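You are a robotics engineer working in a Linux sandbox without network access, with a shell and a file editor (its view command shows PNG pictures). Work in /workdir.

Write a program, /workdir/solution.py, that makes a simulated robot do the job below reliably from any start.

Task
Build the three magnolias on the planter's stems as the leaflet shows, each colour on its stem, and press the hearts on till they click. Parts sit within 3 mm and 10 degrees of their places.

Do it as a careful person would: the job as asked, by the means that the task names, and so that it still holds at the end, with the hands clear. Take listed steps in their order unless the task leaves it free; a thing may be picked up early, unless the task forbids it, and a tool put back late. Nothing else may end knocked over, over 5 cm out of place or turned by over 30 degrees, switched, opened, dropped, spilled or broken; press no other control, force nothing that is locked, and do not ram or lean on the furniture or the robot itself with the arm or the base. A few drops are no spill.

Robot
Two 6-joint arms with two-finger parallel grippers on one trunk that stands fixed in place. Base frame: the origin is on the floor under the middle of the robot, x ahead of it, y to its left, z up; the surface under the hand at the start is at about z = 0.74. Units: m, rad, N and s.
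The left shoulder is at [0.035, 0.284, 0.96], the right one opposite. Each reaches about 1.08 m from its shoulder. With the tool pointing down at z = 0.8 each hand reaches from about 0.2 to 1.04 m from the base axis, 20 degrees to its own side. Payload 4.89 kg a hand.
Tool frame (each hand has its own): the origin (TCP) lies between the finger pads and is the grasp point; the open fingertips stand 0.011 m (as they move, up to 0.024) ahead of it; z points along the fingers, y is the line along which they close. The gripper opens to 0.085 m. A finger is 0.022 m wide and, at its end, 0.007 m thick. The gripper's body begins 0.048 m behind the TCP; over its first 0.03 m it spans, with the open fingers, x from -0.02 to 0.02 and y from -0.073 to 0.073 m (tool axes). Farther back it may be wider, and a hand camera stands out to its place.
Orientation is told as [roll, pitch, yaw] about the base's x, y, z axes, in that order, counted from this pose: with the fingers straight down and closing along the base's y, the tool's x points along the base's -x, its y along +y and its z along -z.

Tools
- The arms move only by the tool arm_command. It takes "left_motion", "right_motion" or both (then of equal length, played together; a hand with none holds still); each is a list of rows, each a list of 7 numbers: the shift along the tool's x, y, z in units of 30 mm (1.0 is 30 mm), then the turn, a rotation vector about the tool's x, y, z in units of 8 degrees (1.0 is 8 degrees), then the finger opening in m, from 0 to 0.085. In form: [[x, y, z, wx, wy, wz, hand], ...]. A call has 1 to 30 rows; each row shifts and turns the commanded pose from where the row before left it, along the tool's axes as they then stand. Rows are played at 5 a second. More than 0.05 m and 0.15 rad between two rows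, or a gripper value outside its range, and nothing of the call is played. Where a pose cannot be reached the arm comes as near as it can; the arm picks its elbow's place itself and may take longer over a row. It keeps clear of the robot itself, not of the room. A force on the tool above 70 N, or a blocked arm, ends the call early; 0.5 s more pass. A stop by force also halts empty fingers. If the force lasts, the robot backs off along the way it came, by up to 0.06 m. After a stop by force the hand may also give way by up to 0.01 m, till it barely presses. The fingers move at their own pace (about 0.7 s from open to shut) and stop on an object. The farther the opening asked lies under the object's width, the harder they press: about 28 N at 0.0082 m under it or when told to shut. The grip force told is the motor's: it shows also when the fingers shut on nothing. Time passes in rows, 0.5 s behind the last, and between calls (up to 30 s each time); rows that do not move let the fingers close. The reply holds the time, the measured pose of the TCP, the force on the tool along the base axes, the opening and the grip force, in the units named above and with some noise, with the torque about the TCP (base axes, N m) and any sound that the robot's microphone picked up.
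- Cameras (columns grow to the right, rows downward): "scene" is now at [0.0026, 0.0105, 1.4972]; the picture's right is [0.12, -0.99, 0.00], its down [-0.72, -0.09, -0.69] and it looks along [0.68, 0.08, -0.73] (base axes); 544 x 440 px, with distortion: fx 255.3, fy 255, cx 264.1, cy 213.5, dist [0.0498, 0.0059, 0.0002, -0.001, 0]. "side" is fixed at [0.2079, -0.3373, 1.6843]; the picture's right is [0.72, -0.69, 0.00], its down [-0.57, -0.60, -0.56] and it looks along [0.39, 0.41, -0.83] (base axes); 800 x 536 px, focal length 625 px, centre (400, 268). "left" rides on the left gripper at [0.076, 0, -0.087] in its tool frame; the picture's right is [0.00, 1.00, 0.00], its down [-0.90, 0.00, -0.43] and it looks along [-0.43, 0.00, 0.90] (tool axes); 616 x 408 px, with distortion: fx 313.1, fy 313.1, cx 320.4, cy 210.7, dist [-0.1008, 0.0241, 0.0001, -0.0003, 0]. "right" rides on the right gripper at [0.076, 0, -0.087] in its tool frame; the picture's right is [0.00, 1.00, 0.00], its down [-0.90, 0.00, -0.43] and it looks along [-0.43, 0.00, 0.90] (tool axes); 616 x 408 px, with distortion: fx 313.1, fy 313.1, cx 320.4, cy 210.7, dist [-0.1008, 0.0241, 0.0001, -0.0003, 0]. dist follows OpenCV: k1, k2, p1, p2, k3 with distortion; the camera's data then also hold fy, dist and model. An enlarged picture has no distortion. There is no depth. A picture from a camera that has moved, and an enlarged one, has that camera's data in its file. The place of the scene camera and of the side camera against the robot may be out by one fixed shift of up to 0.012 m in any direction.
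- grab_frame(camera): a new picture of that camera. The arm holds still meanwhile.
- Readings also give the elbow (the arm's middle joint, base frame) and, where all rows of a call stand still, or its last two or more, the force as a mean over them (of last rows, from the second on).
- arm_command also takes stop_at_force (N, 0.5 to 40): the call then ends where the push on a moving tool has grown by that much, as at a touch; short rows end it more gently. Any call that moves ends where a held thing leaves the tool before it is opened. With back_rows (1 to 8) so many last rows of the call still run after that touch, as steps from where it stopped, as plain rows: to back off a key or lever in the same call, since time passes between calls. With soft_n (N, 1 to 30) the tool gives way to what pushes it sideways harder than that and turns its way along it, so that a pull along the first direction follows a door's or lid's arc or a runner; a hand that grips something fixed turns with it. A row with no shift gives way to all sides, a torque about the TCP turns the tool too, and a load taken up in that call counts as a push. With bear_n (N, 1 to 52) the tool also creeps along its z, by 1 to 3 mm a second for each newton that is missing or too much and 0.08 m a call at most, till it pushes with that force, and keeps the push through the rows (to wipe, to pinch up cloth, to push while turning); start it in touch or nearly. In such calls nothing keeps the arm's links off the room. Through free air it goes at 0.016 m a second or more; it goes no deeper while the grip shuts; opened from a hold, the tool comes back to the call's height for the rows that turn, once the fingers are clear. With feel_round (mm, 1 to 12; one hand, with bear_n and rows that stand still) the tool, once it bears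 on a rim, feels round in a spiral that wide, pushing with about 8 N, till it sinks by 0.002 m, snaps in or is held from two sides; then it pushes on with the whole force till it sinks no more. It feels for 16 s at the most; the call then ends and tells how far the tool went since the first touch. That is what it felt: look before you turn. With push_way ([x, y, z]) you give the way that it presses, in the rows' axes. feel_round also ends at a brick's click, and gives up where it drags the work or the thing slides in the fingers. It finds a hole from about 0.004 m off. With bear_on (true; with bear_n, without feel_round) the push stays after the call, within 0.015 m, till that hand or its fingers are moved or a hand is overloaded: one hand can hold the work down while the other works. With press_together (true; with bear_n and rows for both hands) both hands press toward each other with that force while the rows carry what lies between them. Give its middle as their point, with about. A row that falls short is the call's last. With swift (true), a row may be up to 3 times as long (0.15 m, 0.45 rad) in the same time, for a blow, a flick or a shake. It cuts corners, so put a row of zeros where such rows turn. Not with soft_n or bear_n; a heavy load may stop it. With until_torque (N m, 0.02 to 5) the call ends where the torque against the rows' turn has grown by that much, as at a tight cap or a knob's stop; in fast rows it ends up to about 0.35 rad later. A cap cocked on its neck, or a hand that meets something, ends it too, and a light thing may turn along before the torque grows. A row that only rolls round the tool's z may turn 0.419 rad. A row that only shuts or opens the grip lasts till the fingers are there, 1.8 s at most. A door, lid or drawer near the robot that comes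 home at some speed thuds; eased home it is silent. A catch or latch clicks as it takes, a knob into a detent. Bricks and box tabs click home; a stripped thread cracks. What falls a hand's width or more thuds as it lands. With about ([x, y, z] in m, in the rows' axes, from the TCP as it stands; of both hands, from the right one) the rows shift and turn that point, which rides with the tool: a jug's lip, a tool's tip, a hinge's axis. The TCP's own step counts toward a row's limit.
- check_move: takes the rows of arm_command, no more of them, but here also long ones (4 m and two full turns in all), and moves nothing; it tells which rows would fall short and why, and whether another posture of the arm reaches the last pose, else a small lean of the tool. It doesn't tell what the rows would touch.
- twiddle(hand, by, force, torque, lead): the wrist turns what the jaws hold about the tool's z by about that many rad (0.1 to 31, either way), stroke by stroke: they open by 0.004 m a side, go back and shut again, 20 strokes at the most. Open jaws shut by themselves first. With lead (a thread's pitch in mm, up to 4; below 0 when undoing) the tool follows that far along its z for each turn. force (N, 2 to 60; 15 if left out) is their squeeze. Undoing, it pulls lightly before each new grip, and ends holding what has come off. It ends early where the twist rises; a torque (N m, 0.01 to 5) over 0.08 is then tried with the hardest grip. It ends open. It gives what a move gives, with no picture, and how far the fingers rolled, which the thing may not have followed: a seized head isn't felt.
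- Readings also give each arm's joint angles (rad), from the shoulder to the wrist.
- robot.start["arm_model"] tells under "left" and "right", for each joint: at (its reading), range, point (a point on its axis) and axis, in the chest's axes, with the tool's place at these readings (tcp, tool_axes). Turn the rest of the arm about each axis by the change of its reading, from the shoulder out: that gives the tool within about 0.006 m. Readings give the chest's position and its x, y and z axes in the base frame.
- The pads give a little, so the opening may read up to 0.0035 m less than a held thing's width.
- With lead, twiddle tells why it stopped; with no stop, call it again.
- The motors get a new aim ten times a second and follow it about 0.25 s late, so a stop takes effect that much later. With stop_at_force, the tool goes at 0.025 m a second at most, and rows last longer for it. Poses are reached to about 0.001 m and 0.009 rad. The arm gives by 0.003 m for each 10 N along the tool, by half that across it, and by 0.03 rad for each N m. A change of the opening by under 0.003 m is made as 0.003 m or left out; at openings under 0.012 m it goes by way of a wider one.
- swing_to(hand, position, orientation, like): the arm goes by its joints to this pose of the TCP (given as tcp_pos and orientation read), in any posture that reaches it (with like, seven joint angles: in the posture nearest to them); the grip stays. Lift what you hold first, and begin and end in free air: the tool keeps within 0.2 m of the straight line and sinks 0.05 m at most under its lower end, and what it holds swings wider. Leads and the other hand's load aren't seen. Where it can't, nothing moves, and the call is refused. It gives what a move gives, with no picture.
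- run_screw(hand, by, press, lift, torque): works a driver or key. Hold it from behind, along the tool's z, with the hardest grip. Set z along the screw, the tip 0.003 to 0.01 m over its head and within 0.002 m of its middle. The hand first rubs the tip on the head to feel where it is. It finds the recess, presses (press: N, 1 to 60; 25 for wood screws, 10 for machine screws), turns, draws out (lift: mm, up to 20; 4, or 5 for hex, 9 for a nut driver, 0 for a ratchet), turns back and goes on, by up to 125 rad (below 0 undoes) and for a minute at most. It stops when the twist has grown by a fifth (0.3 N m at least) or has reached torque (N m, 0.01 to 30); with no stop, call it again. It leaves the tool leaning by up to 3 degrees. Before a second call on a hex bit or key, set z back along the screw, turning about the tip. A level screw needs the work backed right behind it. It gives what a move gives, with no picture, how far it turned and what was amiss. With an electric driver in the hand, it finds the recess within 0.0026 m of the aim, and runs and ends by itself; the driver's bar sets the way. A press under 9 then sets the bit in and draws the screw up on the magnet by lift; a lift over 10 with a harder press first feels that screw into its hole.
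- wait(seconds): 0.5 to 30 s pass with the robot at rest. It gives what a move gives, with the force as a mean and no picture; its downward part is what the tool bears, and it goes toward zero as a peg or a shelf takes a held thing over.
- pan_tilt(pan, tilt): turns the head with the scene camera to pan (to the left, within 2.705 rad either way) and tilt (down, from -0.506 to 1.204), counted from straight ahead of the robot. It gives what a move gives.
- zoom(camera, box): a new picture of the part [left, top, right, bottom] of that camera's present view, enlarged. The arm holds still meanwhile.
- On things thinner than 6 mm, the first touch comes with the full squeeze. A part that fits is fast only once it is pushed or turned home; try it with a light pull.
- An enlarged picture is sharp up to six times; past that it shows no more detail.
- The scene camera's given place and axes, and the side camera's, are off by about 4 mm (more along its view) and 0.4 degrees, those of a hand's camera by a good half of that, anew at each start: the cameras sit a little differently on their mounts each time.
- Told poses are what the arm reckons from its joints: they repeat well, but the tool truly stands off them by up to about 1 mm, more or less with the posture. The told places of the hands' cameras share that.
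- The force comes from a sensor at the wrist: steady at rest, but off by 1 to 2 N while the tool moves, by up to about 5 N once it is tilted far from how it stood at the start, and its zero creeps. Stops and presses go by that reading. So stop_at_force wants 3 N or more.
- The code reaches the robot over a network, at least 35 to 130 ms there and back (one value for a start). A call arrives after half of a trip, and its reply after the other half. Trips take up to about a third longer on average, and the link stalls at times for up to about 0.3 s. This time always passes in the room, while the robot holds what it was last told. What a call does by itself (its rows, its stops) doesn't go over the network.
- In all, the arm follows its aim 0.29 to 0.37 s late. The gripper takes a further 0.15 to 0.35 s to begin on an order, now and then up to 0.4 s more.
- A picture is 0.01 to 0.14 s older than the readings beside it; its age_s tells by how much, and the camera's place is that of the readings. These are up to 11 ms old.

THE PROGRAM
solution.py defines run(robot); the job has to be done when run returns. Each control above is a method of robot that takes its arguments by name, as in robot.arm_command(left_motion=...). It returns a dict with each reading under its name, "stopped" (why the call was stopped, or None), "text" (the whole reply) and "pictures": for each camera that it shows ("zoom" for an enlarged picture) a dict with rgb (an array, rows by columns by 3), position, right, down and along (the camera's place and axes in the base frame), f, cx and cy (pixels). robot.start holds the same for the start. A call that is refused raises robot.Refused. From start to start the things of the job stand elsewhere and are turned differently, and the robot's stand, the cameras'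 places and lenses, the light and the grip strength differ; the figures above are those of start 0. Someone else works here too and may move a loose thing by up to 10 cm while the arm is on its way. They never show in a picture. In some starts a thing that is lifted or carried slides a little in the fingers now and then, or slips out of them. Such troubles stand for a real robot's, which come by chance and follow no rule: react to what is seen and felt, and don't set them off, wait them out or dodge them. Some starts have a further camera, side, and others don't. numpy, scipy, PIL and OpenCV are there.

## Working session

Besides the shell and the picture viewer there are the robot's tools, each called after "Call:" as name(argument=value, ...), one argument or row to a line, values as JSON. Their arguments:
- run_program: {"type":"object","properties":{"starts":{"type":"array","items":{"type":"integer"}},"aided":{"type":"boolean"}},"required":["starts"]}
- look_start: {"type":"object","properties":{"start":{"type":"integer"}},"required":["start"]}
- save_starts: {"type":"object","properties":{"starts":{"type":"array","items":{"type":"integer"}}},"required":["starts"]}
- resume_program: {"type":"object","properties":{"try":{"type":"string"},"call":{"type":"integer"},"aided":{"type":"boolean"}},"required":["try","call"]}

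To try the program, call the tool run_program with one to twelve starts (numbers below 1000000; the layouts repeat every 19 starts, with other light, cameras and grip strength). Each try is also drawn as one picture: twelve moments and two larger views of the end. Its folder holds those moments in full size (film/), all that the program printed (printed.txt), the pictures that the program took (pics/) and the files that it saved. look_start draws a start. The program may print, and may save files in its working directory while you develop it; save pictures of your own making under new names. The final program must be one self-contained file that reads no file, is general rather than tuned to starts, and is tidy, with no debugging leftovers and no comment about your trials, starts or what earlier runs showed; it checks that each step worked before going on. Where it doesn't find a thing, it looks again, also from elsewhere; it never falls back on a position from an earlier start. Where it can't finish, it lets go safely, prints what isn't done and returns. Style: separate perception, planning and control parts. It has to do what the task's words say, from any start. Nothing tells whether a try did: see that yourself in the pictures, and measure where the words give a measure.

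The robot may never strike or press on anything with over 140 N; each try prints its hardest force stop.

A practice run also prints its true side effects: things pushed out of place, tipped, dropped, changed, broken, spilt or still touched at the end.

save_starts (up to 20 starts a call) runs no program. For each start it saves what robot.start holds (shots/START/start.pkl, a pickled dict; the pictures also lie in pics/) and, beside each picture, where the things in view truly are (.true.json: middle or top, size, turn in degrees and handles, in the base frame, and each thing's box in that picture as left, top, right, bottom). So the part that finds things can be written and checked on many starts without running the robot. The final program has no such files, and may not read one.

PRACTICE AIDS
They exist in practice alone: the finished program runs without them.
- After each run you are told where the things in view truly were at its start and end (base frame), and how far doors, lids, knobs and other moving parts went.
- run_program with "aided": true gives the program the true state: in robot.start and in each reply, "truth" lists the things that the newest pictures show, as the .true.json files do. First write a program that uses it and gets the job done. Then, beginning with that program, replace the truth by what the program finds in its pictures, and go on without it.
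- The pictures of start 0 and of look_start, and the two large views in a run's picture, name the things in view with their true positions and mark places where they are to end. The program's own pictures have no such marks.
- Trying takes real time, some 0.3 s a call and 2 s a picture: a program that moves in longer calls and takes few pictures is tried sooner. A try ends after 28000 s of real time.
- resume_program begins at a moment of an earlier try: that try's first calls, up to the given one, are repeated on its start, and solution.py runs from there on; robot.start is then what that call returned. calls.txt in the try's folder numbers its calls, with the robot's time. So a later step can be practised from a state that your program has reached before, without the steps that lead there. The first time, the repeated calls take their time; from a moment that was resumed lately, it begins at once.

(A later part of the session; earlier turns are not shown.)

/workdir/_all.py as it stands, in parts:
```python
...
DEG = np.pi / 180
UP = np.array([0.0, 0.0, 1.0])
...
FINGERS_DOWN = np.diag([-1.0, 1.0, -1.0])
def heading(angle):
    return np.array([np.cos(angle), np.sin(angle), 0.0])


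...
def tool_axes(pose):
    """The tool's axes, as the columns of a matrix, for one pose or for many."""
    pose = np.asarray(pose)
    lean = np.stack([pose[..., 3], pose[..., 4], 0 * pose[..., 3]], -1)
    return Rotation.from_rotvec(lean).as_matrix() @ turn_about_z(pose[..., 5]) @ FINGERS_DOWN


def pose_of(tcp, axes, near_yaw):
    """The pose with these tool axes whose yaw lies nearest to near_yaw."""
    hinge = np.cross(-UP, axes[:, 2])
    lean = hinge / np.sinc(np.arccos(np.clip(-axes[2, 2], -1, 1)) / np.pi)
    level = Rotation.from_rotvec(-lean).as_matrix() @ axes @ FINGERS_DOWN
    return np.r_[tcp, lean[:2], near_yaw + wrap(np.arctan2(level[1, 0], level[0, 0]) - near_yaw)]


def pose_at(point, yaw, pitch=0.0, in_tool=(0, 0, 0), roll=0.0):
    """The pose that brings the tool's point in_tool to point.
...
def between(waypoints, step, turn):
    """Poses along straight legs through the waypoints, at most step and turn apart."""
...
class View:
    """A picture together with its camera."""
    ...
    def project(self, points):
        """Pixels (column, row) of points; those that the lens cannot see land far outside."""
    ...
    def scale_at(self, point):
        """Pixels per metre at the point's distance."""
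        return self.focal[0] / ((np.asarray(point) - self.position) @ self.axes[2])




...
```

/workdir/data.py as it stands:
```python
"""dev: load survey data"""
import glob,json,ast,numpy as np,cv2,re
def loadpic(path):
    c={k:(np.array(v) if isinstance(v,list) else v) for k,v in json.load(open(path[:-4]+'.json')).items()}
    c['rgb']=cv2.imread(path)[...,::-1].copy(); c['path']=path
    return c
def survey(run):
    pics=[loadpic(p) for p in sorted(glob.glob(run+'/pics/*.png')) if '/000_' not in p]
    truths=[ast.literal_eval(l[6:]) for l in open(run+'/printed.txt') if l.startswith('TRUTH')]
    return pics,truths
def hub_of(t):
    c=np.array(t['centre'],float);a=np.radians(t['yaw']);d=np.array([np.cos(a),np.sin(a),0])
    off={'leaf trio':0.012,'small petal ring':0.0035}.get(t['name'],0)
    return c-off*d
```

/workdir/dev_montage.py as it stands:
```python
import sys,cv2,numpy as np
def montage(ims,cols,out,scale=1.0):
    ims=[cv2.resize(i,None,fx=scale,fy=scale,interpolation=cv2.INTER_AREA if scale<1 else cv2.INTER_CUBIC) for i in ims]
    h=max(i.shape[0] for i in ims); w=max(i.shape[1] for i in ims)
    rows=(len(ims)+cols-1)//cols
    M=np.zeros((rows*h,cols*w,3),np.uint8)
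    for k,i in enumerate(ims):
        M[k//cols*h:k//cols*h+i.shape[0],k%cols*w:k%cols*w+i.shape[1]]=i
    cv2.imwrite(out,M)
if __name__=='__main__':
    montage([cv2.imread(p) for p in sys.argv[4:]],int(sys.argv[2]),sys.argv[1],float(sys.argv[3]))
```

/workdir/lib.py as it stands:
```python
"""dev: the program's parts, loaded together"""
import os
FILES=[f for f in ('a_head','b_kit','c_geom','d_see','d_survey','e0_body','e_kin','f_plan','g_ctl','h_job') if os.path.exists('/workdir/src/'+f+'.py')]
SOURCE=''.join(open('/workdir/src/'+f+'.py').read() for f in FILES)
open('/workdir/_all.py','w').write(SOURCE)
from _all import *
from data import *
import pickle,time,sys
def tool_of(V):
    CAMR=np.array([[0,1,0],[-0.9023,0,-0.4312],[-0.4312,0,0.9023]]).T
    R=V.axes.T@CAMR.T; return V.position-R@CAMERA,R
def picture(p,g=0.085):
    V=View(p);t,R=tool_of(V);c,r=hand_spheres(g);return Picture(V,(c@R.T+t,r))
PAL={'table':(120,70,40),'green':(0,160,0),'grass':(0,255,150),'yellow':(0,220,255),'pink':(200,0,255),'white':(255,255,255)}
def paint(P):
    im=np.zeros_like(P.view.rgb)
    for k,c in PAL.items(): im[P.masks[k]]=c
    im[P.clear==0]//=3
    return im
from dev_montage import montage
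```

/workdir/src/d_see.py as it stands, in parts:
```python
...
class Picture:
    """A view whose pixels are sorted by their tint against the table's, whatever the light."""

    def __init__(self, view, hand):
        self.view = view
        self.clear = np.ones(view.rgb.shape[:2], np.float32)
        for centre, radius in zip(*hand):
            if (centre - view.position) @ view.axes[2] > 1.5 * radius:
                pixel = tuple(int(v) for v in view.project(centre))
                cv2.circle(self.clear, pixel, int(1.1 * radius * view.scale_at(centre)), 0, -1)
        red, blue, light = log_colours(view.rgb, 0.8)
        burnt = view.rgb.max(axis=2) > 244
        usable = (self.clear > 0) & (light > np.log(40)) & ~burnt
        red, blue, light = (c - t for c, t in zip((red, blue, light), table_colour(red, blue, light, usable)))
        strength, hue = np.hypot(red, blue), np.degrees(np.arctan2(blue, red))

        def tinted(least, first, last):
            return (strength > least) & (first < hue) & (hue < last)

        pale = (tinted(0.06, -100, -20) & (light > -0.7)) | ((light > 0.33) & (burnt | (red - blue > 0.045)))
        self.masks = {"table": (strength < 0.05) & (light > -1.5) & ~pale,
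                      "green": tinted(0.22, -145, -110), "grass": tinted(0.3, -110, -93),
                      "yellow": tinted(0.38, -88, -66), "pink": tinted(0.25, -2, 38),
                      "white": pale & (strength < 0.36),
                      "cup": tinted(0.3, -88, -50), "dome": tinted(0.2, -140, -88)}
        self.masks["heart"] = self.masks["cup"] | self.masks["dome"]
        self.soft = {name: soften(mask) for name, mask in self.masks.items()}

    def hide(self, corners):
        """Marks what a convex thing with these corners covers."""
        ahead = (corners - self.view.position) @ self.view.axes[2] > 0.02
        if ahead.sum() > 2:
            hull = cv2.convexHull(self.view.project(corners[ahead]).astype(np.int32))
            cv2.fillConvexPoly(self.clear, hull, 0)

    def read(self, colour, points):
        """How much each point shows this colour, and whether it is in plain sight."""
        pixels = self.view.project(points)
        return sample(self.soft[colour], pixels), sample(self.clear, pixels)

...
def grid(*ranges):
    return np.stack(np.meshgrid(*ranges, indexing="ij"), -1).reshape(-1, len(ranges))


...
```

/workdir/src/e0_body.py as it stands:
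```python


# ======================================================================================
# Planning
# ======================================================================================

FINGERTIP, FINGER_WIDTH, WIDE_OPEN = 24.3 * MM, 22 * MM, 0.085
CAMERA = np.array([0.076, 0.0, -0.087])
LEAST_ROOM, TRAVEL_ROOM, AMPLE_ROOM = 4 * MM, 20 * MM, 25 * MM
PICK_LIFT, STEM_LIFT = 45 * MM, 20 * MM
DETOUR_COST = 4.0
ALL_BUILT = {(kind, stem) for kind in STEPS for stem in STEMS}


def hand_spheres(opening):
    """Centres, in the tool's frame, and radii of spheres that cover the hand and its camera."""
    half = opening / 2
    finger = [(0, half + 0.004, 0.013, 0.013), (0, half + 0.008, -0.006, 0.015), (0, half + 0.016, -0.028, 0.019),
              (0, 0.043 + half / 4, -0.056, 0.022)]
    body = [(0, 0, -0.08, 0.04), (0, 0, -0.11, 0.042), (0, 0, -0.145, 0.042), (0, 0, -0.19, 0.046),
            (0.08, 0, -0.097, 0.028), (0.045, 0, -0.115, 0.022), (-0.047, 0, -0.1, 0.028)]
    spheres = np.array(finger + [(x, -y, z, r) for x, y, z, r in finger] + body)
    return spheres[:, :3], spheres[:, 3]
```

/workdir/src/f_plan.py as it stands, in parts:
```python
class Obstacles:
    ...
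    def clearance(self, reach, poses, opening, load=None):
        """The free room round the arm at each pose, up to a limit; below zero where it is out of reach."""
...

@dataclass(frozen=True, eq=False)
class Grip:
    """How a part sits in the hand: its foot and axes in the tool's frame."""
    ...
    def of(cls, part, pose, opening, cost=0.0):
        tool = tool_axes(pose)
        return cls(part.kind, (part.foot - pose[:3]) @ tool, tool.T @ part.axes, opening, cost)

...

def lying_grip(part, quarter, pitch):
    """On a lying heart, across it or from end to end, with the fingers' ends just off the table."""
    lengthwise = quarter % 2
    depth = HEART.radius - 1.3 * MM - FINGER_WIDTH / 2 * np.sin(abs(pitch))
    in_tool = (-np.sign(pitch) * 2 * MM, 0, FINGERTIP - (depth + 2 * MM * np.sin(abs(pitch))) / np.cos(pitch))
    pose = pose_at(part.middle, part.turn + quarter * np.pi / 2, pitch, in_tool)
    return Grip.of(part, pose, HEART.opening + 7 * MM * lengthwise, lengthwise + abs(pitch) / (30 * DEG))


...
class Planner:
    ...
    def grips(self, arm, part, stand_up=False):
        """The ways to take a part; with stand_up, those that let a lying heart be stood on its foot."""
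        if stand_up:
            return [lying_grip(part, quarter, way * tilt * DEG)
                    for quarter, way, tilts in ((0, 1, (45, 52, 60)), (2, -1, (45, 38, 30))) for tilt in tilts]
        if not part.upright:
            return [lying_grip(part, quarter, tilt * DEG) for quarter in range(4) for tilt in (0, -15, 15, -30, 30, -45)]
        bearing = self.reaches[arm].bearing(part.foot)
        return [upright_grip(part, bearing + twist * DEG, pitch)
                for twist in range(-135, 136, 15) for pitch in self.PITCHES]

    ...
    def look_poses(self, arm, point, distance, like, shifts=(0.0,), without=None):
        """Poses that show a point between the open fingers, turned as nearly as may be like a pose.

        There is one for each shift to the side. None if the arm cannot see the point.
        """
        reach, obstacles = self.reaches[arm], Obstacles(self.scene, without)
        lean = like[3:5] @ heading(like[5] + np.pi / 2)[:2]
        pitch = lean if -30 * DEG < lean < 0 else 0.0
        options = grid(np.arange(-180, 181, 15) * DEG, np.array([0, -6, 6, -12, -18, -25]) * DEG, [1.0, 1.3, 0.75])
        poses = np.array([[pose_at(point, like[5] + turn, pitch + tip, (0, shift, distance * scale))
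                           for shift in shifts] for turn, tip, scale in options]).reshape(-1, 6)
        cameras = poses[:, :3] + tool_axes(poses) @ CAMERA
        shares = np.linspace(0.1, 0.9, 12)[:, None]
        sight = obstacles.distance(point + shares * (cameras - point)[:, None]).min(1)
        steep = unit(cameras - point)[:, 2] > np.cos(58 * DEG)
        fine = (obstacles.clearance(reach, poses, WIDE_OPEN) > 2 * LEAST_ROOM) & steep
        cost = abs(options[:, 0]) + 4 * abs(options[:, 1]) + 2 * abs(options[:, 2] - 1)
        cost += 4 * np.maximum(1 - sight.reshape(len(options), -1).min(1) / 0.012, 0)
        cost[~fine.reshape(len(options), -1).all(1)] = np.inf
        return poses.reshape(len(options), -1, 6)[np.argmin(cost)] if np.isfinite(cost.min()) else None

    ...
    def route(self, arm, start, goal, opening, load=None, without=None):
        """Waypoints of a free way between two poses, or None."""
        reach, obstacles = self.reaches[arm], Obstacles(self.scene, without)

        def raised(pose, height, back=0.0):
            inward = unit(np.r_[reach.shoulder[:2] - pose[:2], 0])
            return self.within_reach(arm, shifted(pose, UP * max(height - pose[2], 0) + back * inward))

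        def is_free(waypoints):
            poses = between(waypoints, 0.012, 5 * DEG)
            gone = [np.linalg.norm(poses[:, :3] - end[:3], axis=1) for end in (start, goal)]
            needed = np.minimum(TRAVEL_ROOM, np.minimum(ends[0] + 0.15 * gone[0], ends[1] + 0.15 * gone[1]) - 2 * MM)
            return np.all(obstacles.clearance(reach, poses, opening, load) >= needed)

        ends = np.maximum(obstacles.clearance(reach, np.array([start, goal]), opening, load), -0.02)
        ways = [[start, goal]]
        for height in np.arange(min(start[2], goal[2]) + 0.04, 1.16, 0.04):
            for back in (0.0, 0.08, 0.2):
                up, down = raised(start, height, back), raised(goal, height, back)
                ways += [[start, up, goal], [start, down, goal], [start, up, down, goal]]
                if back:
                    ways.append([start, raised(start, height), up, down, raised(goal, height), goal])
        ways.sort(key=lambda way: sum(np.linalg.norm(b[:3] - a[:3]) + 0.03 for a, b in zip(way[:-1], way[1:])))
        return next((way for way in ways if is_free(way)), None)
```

```bash
cd /workdir; python - <<'E'
s=open('src/e0_body.py').read()
a=s.index('def hand_spheres')
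s=s[:a]+'''def finger_spheres(opening):
    """Rows (x, y, z, radius), in the tool's frame, of spheres along the finger on the +y side."""
    half, pivot = opening / 2, np.array([0.0306, -0.0836])
    swing = np.arccos((half - 0.0049) / 0.0571)
    joint = pivot + 0.0571 * heading(swing)[:2]
    knuckle = pivot + 0.0318 * heading(swing - 56.2 * DEG)[:2]
    end = joint[1] + 0.0515
    chain = [(half + 0.0035, end - 0.005, 0.006), (half + 0.004, end - 0.018, 0.007), (half + 0.007, end - 0.032, 0.008),
             (half + 0.014, end - 0.044, 0.009)]
    chain += [(*(joint + share * (knuckle - joint)), 0.009) for share in np.linspace(0, 1, 4)]
    chain += [(joint[0] - 0.022, joint[1] - 0.008, 0.013)]
    return np.array([(x, y, z, radius) for y, z, radius in chain for x in (-0.0065, 0.0065)])


def hand_spheres(opening):
    """Centres, in the tool's frame, and radii of spheres that cover the hand and its camera."""
    finger = finger_spheres(opening)
    body = [(0, -0.017, -0.085, 0.031), (0, 0.017, -0.085, 0.031), (0, 0, -0.115, 0.042), (0, 0, -0.15, 0.042),
            (0, 0, -0.19, 0.046), (0.08, 0, -0.097, 0.028), (0.045, 0, -0.115, 0.022), (-0.047, 0, -0.1, 0.028)]
    spheres = np.r_[finger, finger * (1, -1, 1, 1), body]
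    return spheres[:, :3], spheres[:, 3]


def finger_hulls(pose, opening):
    """For each finger, points whose hull holds it."""
    spheres = finger_spheres(opening)
    corners = (spheres[:, None, :3] + spheres[:, None, 3:] * grid(*[(-0.9, 0.9)] * 3)).reshape(-1, 3)
    return [corners * (1, side, 1) @ tool_axes(pose).T + pose[:3] for side in (-1, 1)]
'''
open('src/e0_body.py','w').write(s)
s=open('src/d_see.py').read()
s=s.replace('''    def __init__(self, view, hand):''','''    def __init__(self, view, fingers):''')
s=s.replace('''        for centre, radius in zip(*hand):
            if (centre - view.position) @ view.axes[2] > 1.5 * radius:
                pixel = tuple(int(v) for v in view.project(centre))
                cv2.circle(self.clear, pixel, int(1.1 * radius * view.scale_at(centre)), 0, -1)
''','''        for finger in fingers:
            self.hide(finger)
''')
open('src/d_see.py','w').write(s)
s=open('lib.py').read()
s=s.replace("c,r=hand_spheres(g);return Picture(V,(c@R.T+t,r))","return Picture(V,finger_hulls(pose_of(t,R,0),g))")
open('lib.py','w').write(s)
E
cat > t8.py <<'E'
from lib import *
ims=[]
for f,g in (('runs/008_start22/pics/005_left.png',0.085),('runs/005_start0/pics/014_left.png',0.0145)):
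    p=loadpic(f);P=picture(p,g);V=P.view;t,R=tool_of(V);im=np.clip(p['rgb'][...,::-1].astype(float)**0.6*9,0,255).astype(np.uint8).copy()
    cs,_=cv2.findContours((P.clear==0).astype(np.uint8),cv2.RETR_LIST,cv2.CHAIN_APPROX_NONE);cv2.drawContours(im,cs,-1,(0,255,0),1)
    for x,y,z,r in finger_spheres(g):
        c=R@[x,y,z]+t;cv2.circle(im,tuple(V.project(c).astype(int)),int(r*V.scale_at(c)),(0,0,255),1)
    ims.append(im)
st=pickle.load(open('shots/0/start.pkl','rb'))
for cam in ('side','scene'):
  for arm in ('left','right'):
    V=View(st['pictures'][cam]);t=np.array(st[arm+'_tcp_pos']);R=FINGERS_DOWN;k=5 if cam=='scene' else 3.5
    im=cv2.resize(np.clip(V.rgb[...,::-1].astype(float)**0.6*9,0,255).astype(np.uint8),None,fx=k,fy=k,interpolation=cv2.INTER_CUBIC)
    for c,r in zip(*hand_spheres(0.085)):
        c=R@c+t;cv2.circle(im,tuple((V.project(c)*k+k/2).astype(int)),int(k*r*V.scale_at(c)),(0,0,255),1)
    u=(V.project(t+UP*0.07)*k).astype(int);im=cv2.copyMakeBorder(im,400,400,400,400,0);ims.append(im[u[1]+400-204:u[1]+400+204,u[0]+400-308:u[0]+400+308])
montage(ims,3,'v/a.png',1)
E
python t8.py
```

```text
(no output)
```

View /workdir/v/a.png

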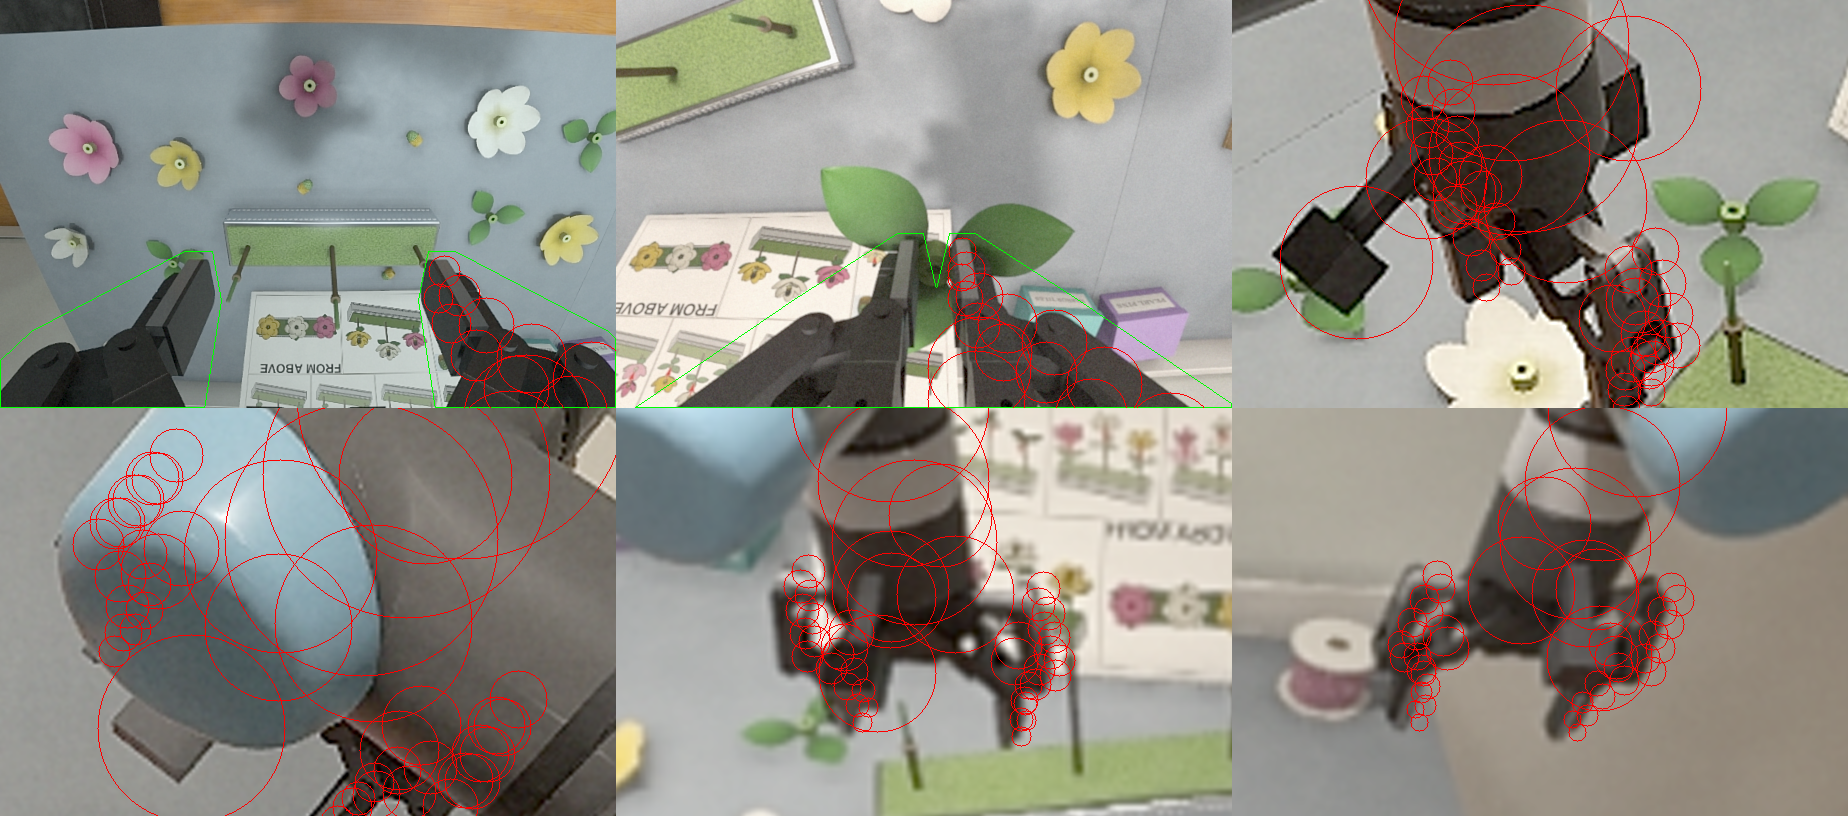

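```bash
cd /workdir; python - <<'E'
s=open('src/e0_body.py').read()
s=s.replace("(0.08, 0, -0.097, 0.028), (0.045, 0, -0.115, 0.022), (-0.047, 0, -0.1, 0.028)]","(0.079, 0, -0.095, 0.024), (0.05, 0, -0.112, 0.018), (-0.043, 0, -0.102, 0.025)]")
s=s.replace("LEAST_ROOM, TRAVEL_ROOM, AMPLE_ROOM = 4 * MM, 20 * MM, 25 * MM","LEAST_ROOM, TRAVEL_ROOM, AMPLE_ROOM = 2 * MM, 20 * MM, 25 * MM")
open('src/e0_body.py','w').write(s)
s=open('src/f_plan.py').read()
a=s.index('def lying_grip');b=s.index('@dataclass(frozen=True, eq=False)\nclass Move')
s=s[:a]+'''def lying_grip(part, twist, pitch):
    """On a lying heart, with the fingers' ends just off the table; untwisted, they close across it."""
    depth = HEART.radius - 1.3 * MM - (FINGER_WIDTH / 2 - 2 * MM) * np.sin(abs(pitch))
    in_tool = (-np.sign(pitch) * 2 * MM, 0, FINGERTIP - depth / np.cos(pitch))
    opening = HEART.opening + 6 * MM * min(2 * abs(np.sin(twist)), 1)
    cost = abs(np.sin(twist)) + 2 * abs(np.sin(2 * twist)) + abs(pitch) / (30 * DEG)
    return Grip.of(part, pose_at(part.middle, part.turn + twist, pitch, in_tool), opening, cost)


'''+s[b:]
s=s.replace('''            return [lying_grip(part, quarter, way * tilt * DEG)
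                    for quarter, way, tilts in ((0, 1, (45, 52, 60)), (2, -1, (45, 38, 30))) for tilt in tilts]''','''            return [lying_grip(part, twist * DEG, pitch * DEG)
                    for twist, pitches in ((0, (45, 52, 60)), (180, (-45, -38))) for pitch in pitches]''')
s=s.replace('''            return [lying_grip(part, quarter, tilt * DEG) for quarter in range(4) for tilt in (0, -15, 15, -30, 30, -45)]''','''            return [lying_grip(part, twist * DEG, pitch * DEG)
                    for twist in range(0, 360, 10) for pitch in (0, -7, 7, -15, 15, -25, 25, -40)]''')
s=s.replace('''        def is_free(waypoints):
            poses = between(waypoints, 0.012, 5 * DEG)
            gone = [np.linalg.norm(poses[:, :3] - end[:3], axis=1) for end in (start, goal)]
            needed = np.minimum(TRAVEL_ROOM, np.minimum(ends[0] + 0.15 * gone[0], ends[1] + 0.15 * gone[1]) - 2 * MM)
            return np.all(obstacles.clearance(reach, poses, opening, load) >= needed)
''','''        def is_free(waypoints, room, growth):
            """Near its ends, a way needs no more room than the ends themselves have."""
            poses = between(waypoints, 0.012, 5 * DEG)
            needed = [at_end - 2 * MM + growth * np.linalg.norm(poses[:, :2] - end[:2], axis=1)
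                      for end, at_end in zip((start, goal), ends)]
            return np.all(obstacles.clearance(reach, poses, opening, load) >= np.minimum(np.minimum(*needed), room))
''')
s=s.replace('''        return next((way for way in ways if is_free(way)), None)''','''        return next((way for room, growth in ((TRAVEL_ROOM, 0.2), (3 * LEAST_ROOM, 0.05))
                     for way in ways if is_free(way, room, growth)), None)''')
s=s.replace("> 2 * LEAST_ROOM) & steep","> 4 * LEAST_ROOM) & steep")
open('src/f_plan.py','w').write(s)
E
python t6.py
```

```text
20 | L L L | L L L | L R>t,L L | L>t/38,L L>t/40,L>t/45,L L>t/38,L tmax 0.8
21 | L L L | L L L | L L/10 L | L>t/38,L L>t/38,L R>t/38,L tmax 0.8
22 evac hea:L>t/7 | L L L | L L L | L L/6 R | R>t/38,L L>t/45,L R>t/38,R tmax 0.8
23 | L L L | L L L | L L/6 L | R>t/15,R>t/52,L L>t,L>t/45,L L>t,L>t/38,R tmax 0.8
24 | L L/6 L/6 | R>t,L L L/6 | L L L/6 | L>t/45,L R>t,R>t/52,L R>t/52,L/6 tmax 1.1
25 evac hea:L>t/15 | L L L | R/6 L L | L L R | L>t/25,L>t/52,L L>t,L>t/52,L R>t/38,R tmax 0.8
26 | L L L | R L L | L R R | L>t/38,R R>t/52,R L>t/38,L tmax 0.8
27 evac hea:R>t/7 | L L L | R/6 L L | L R R | L>t/52,L R>t/38,L R>t/52,R tmax 0.9
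28 evac hea:L>t/15(9,25) evac hea:L>t/7 | L R>t,L L | L L L | L R>t,L L | L>t/38,L R>t/38,L L>t/38,L tmax 0.8
29 | L L L | L/6 L L | L R>t,L L | L>t,L>t/52,L L>t/38,L L>t/52,L tmax 0.8
30 evac hea:L>t/15 | L R L | R R L | L R R | R>t/38,R R>t/38,R R>t/38,R tmax 0.8
31 evac sma:L>t evac hea:L>t/15(11,25) | L L L | L L L | L R>t,L R | R>t/52,L R>t/38,L R>t/38,L tmax 0.8
```

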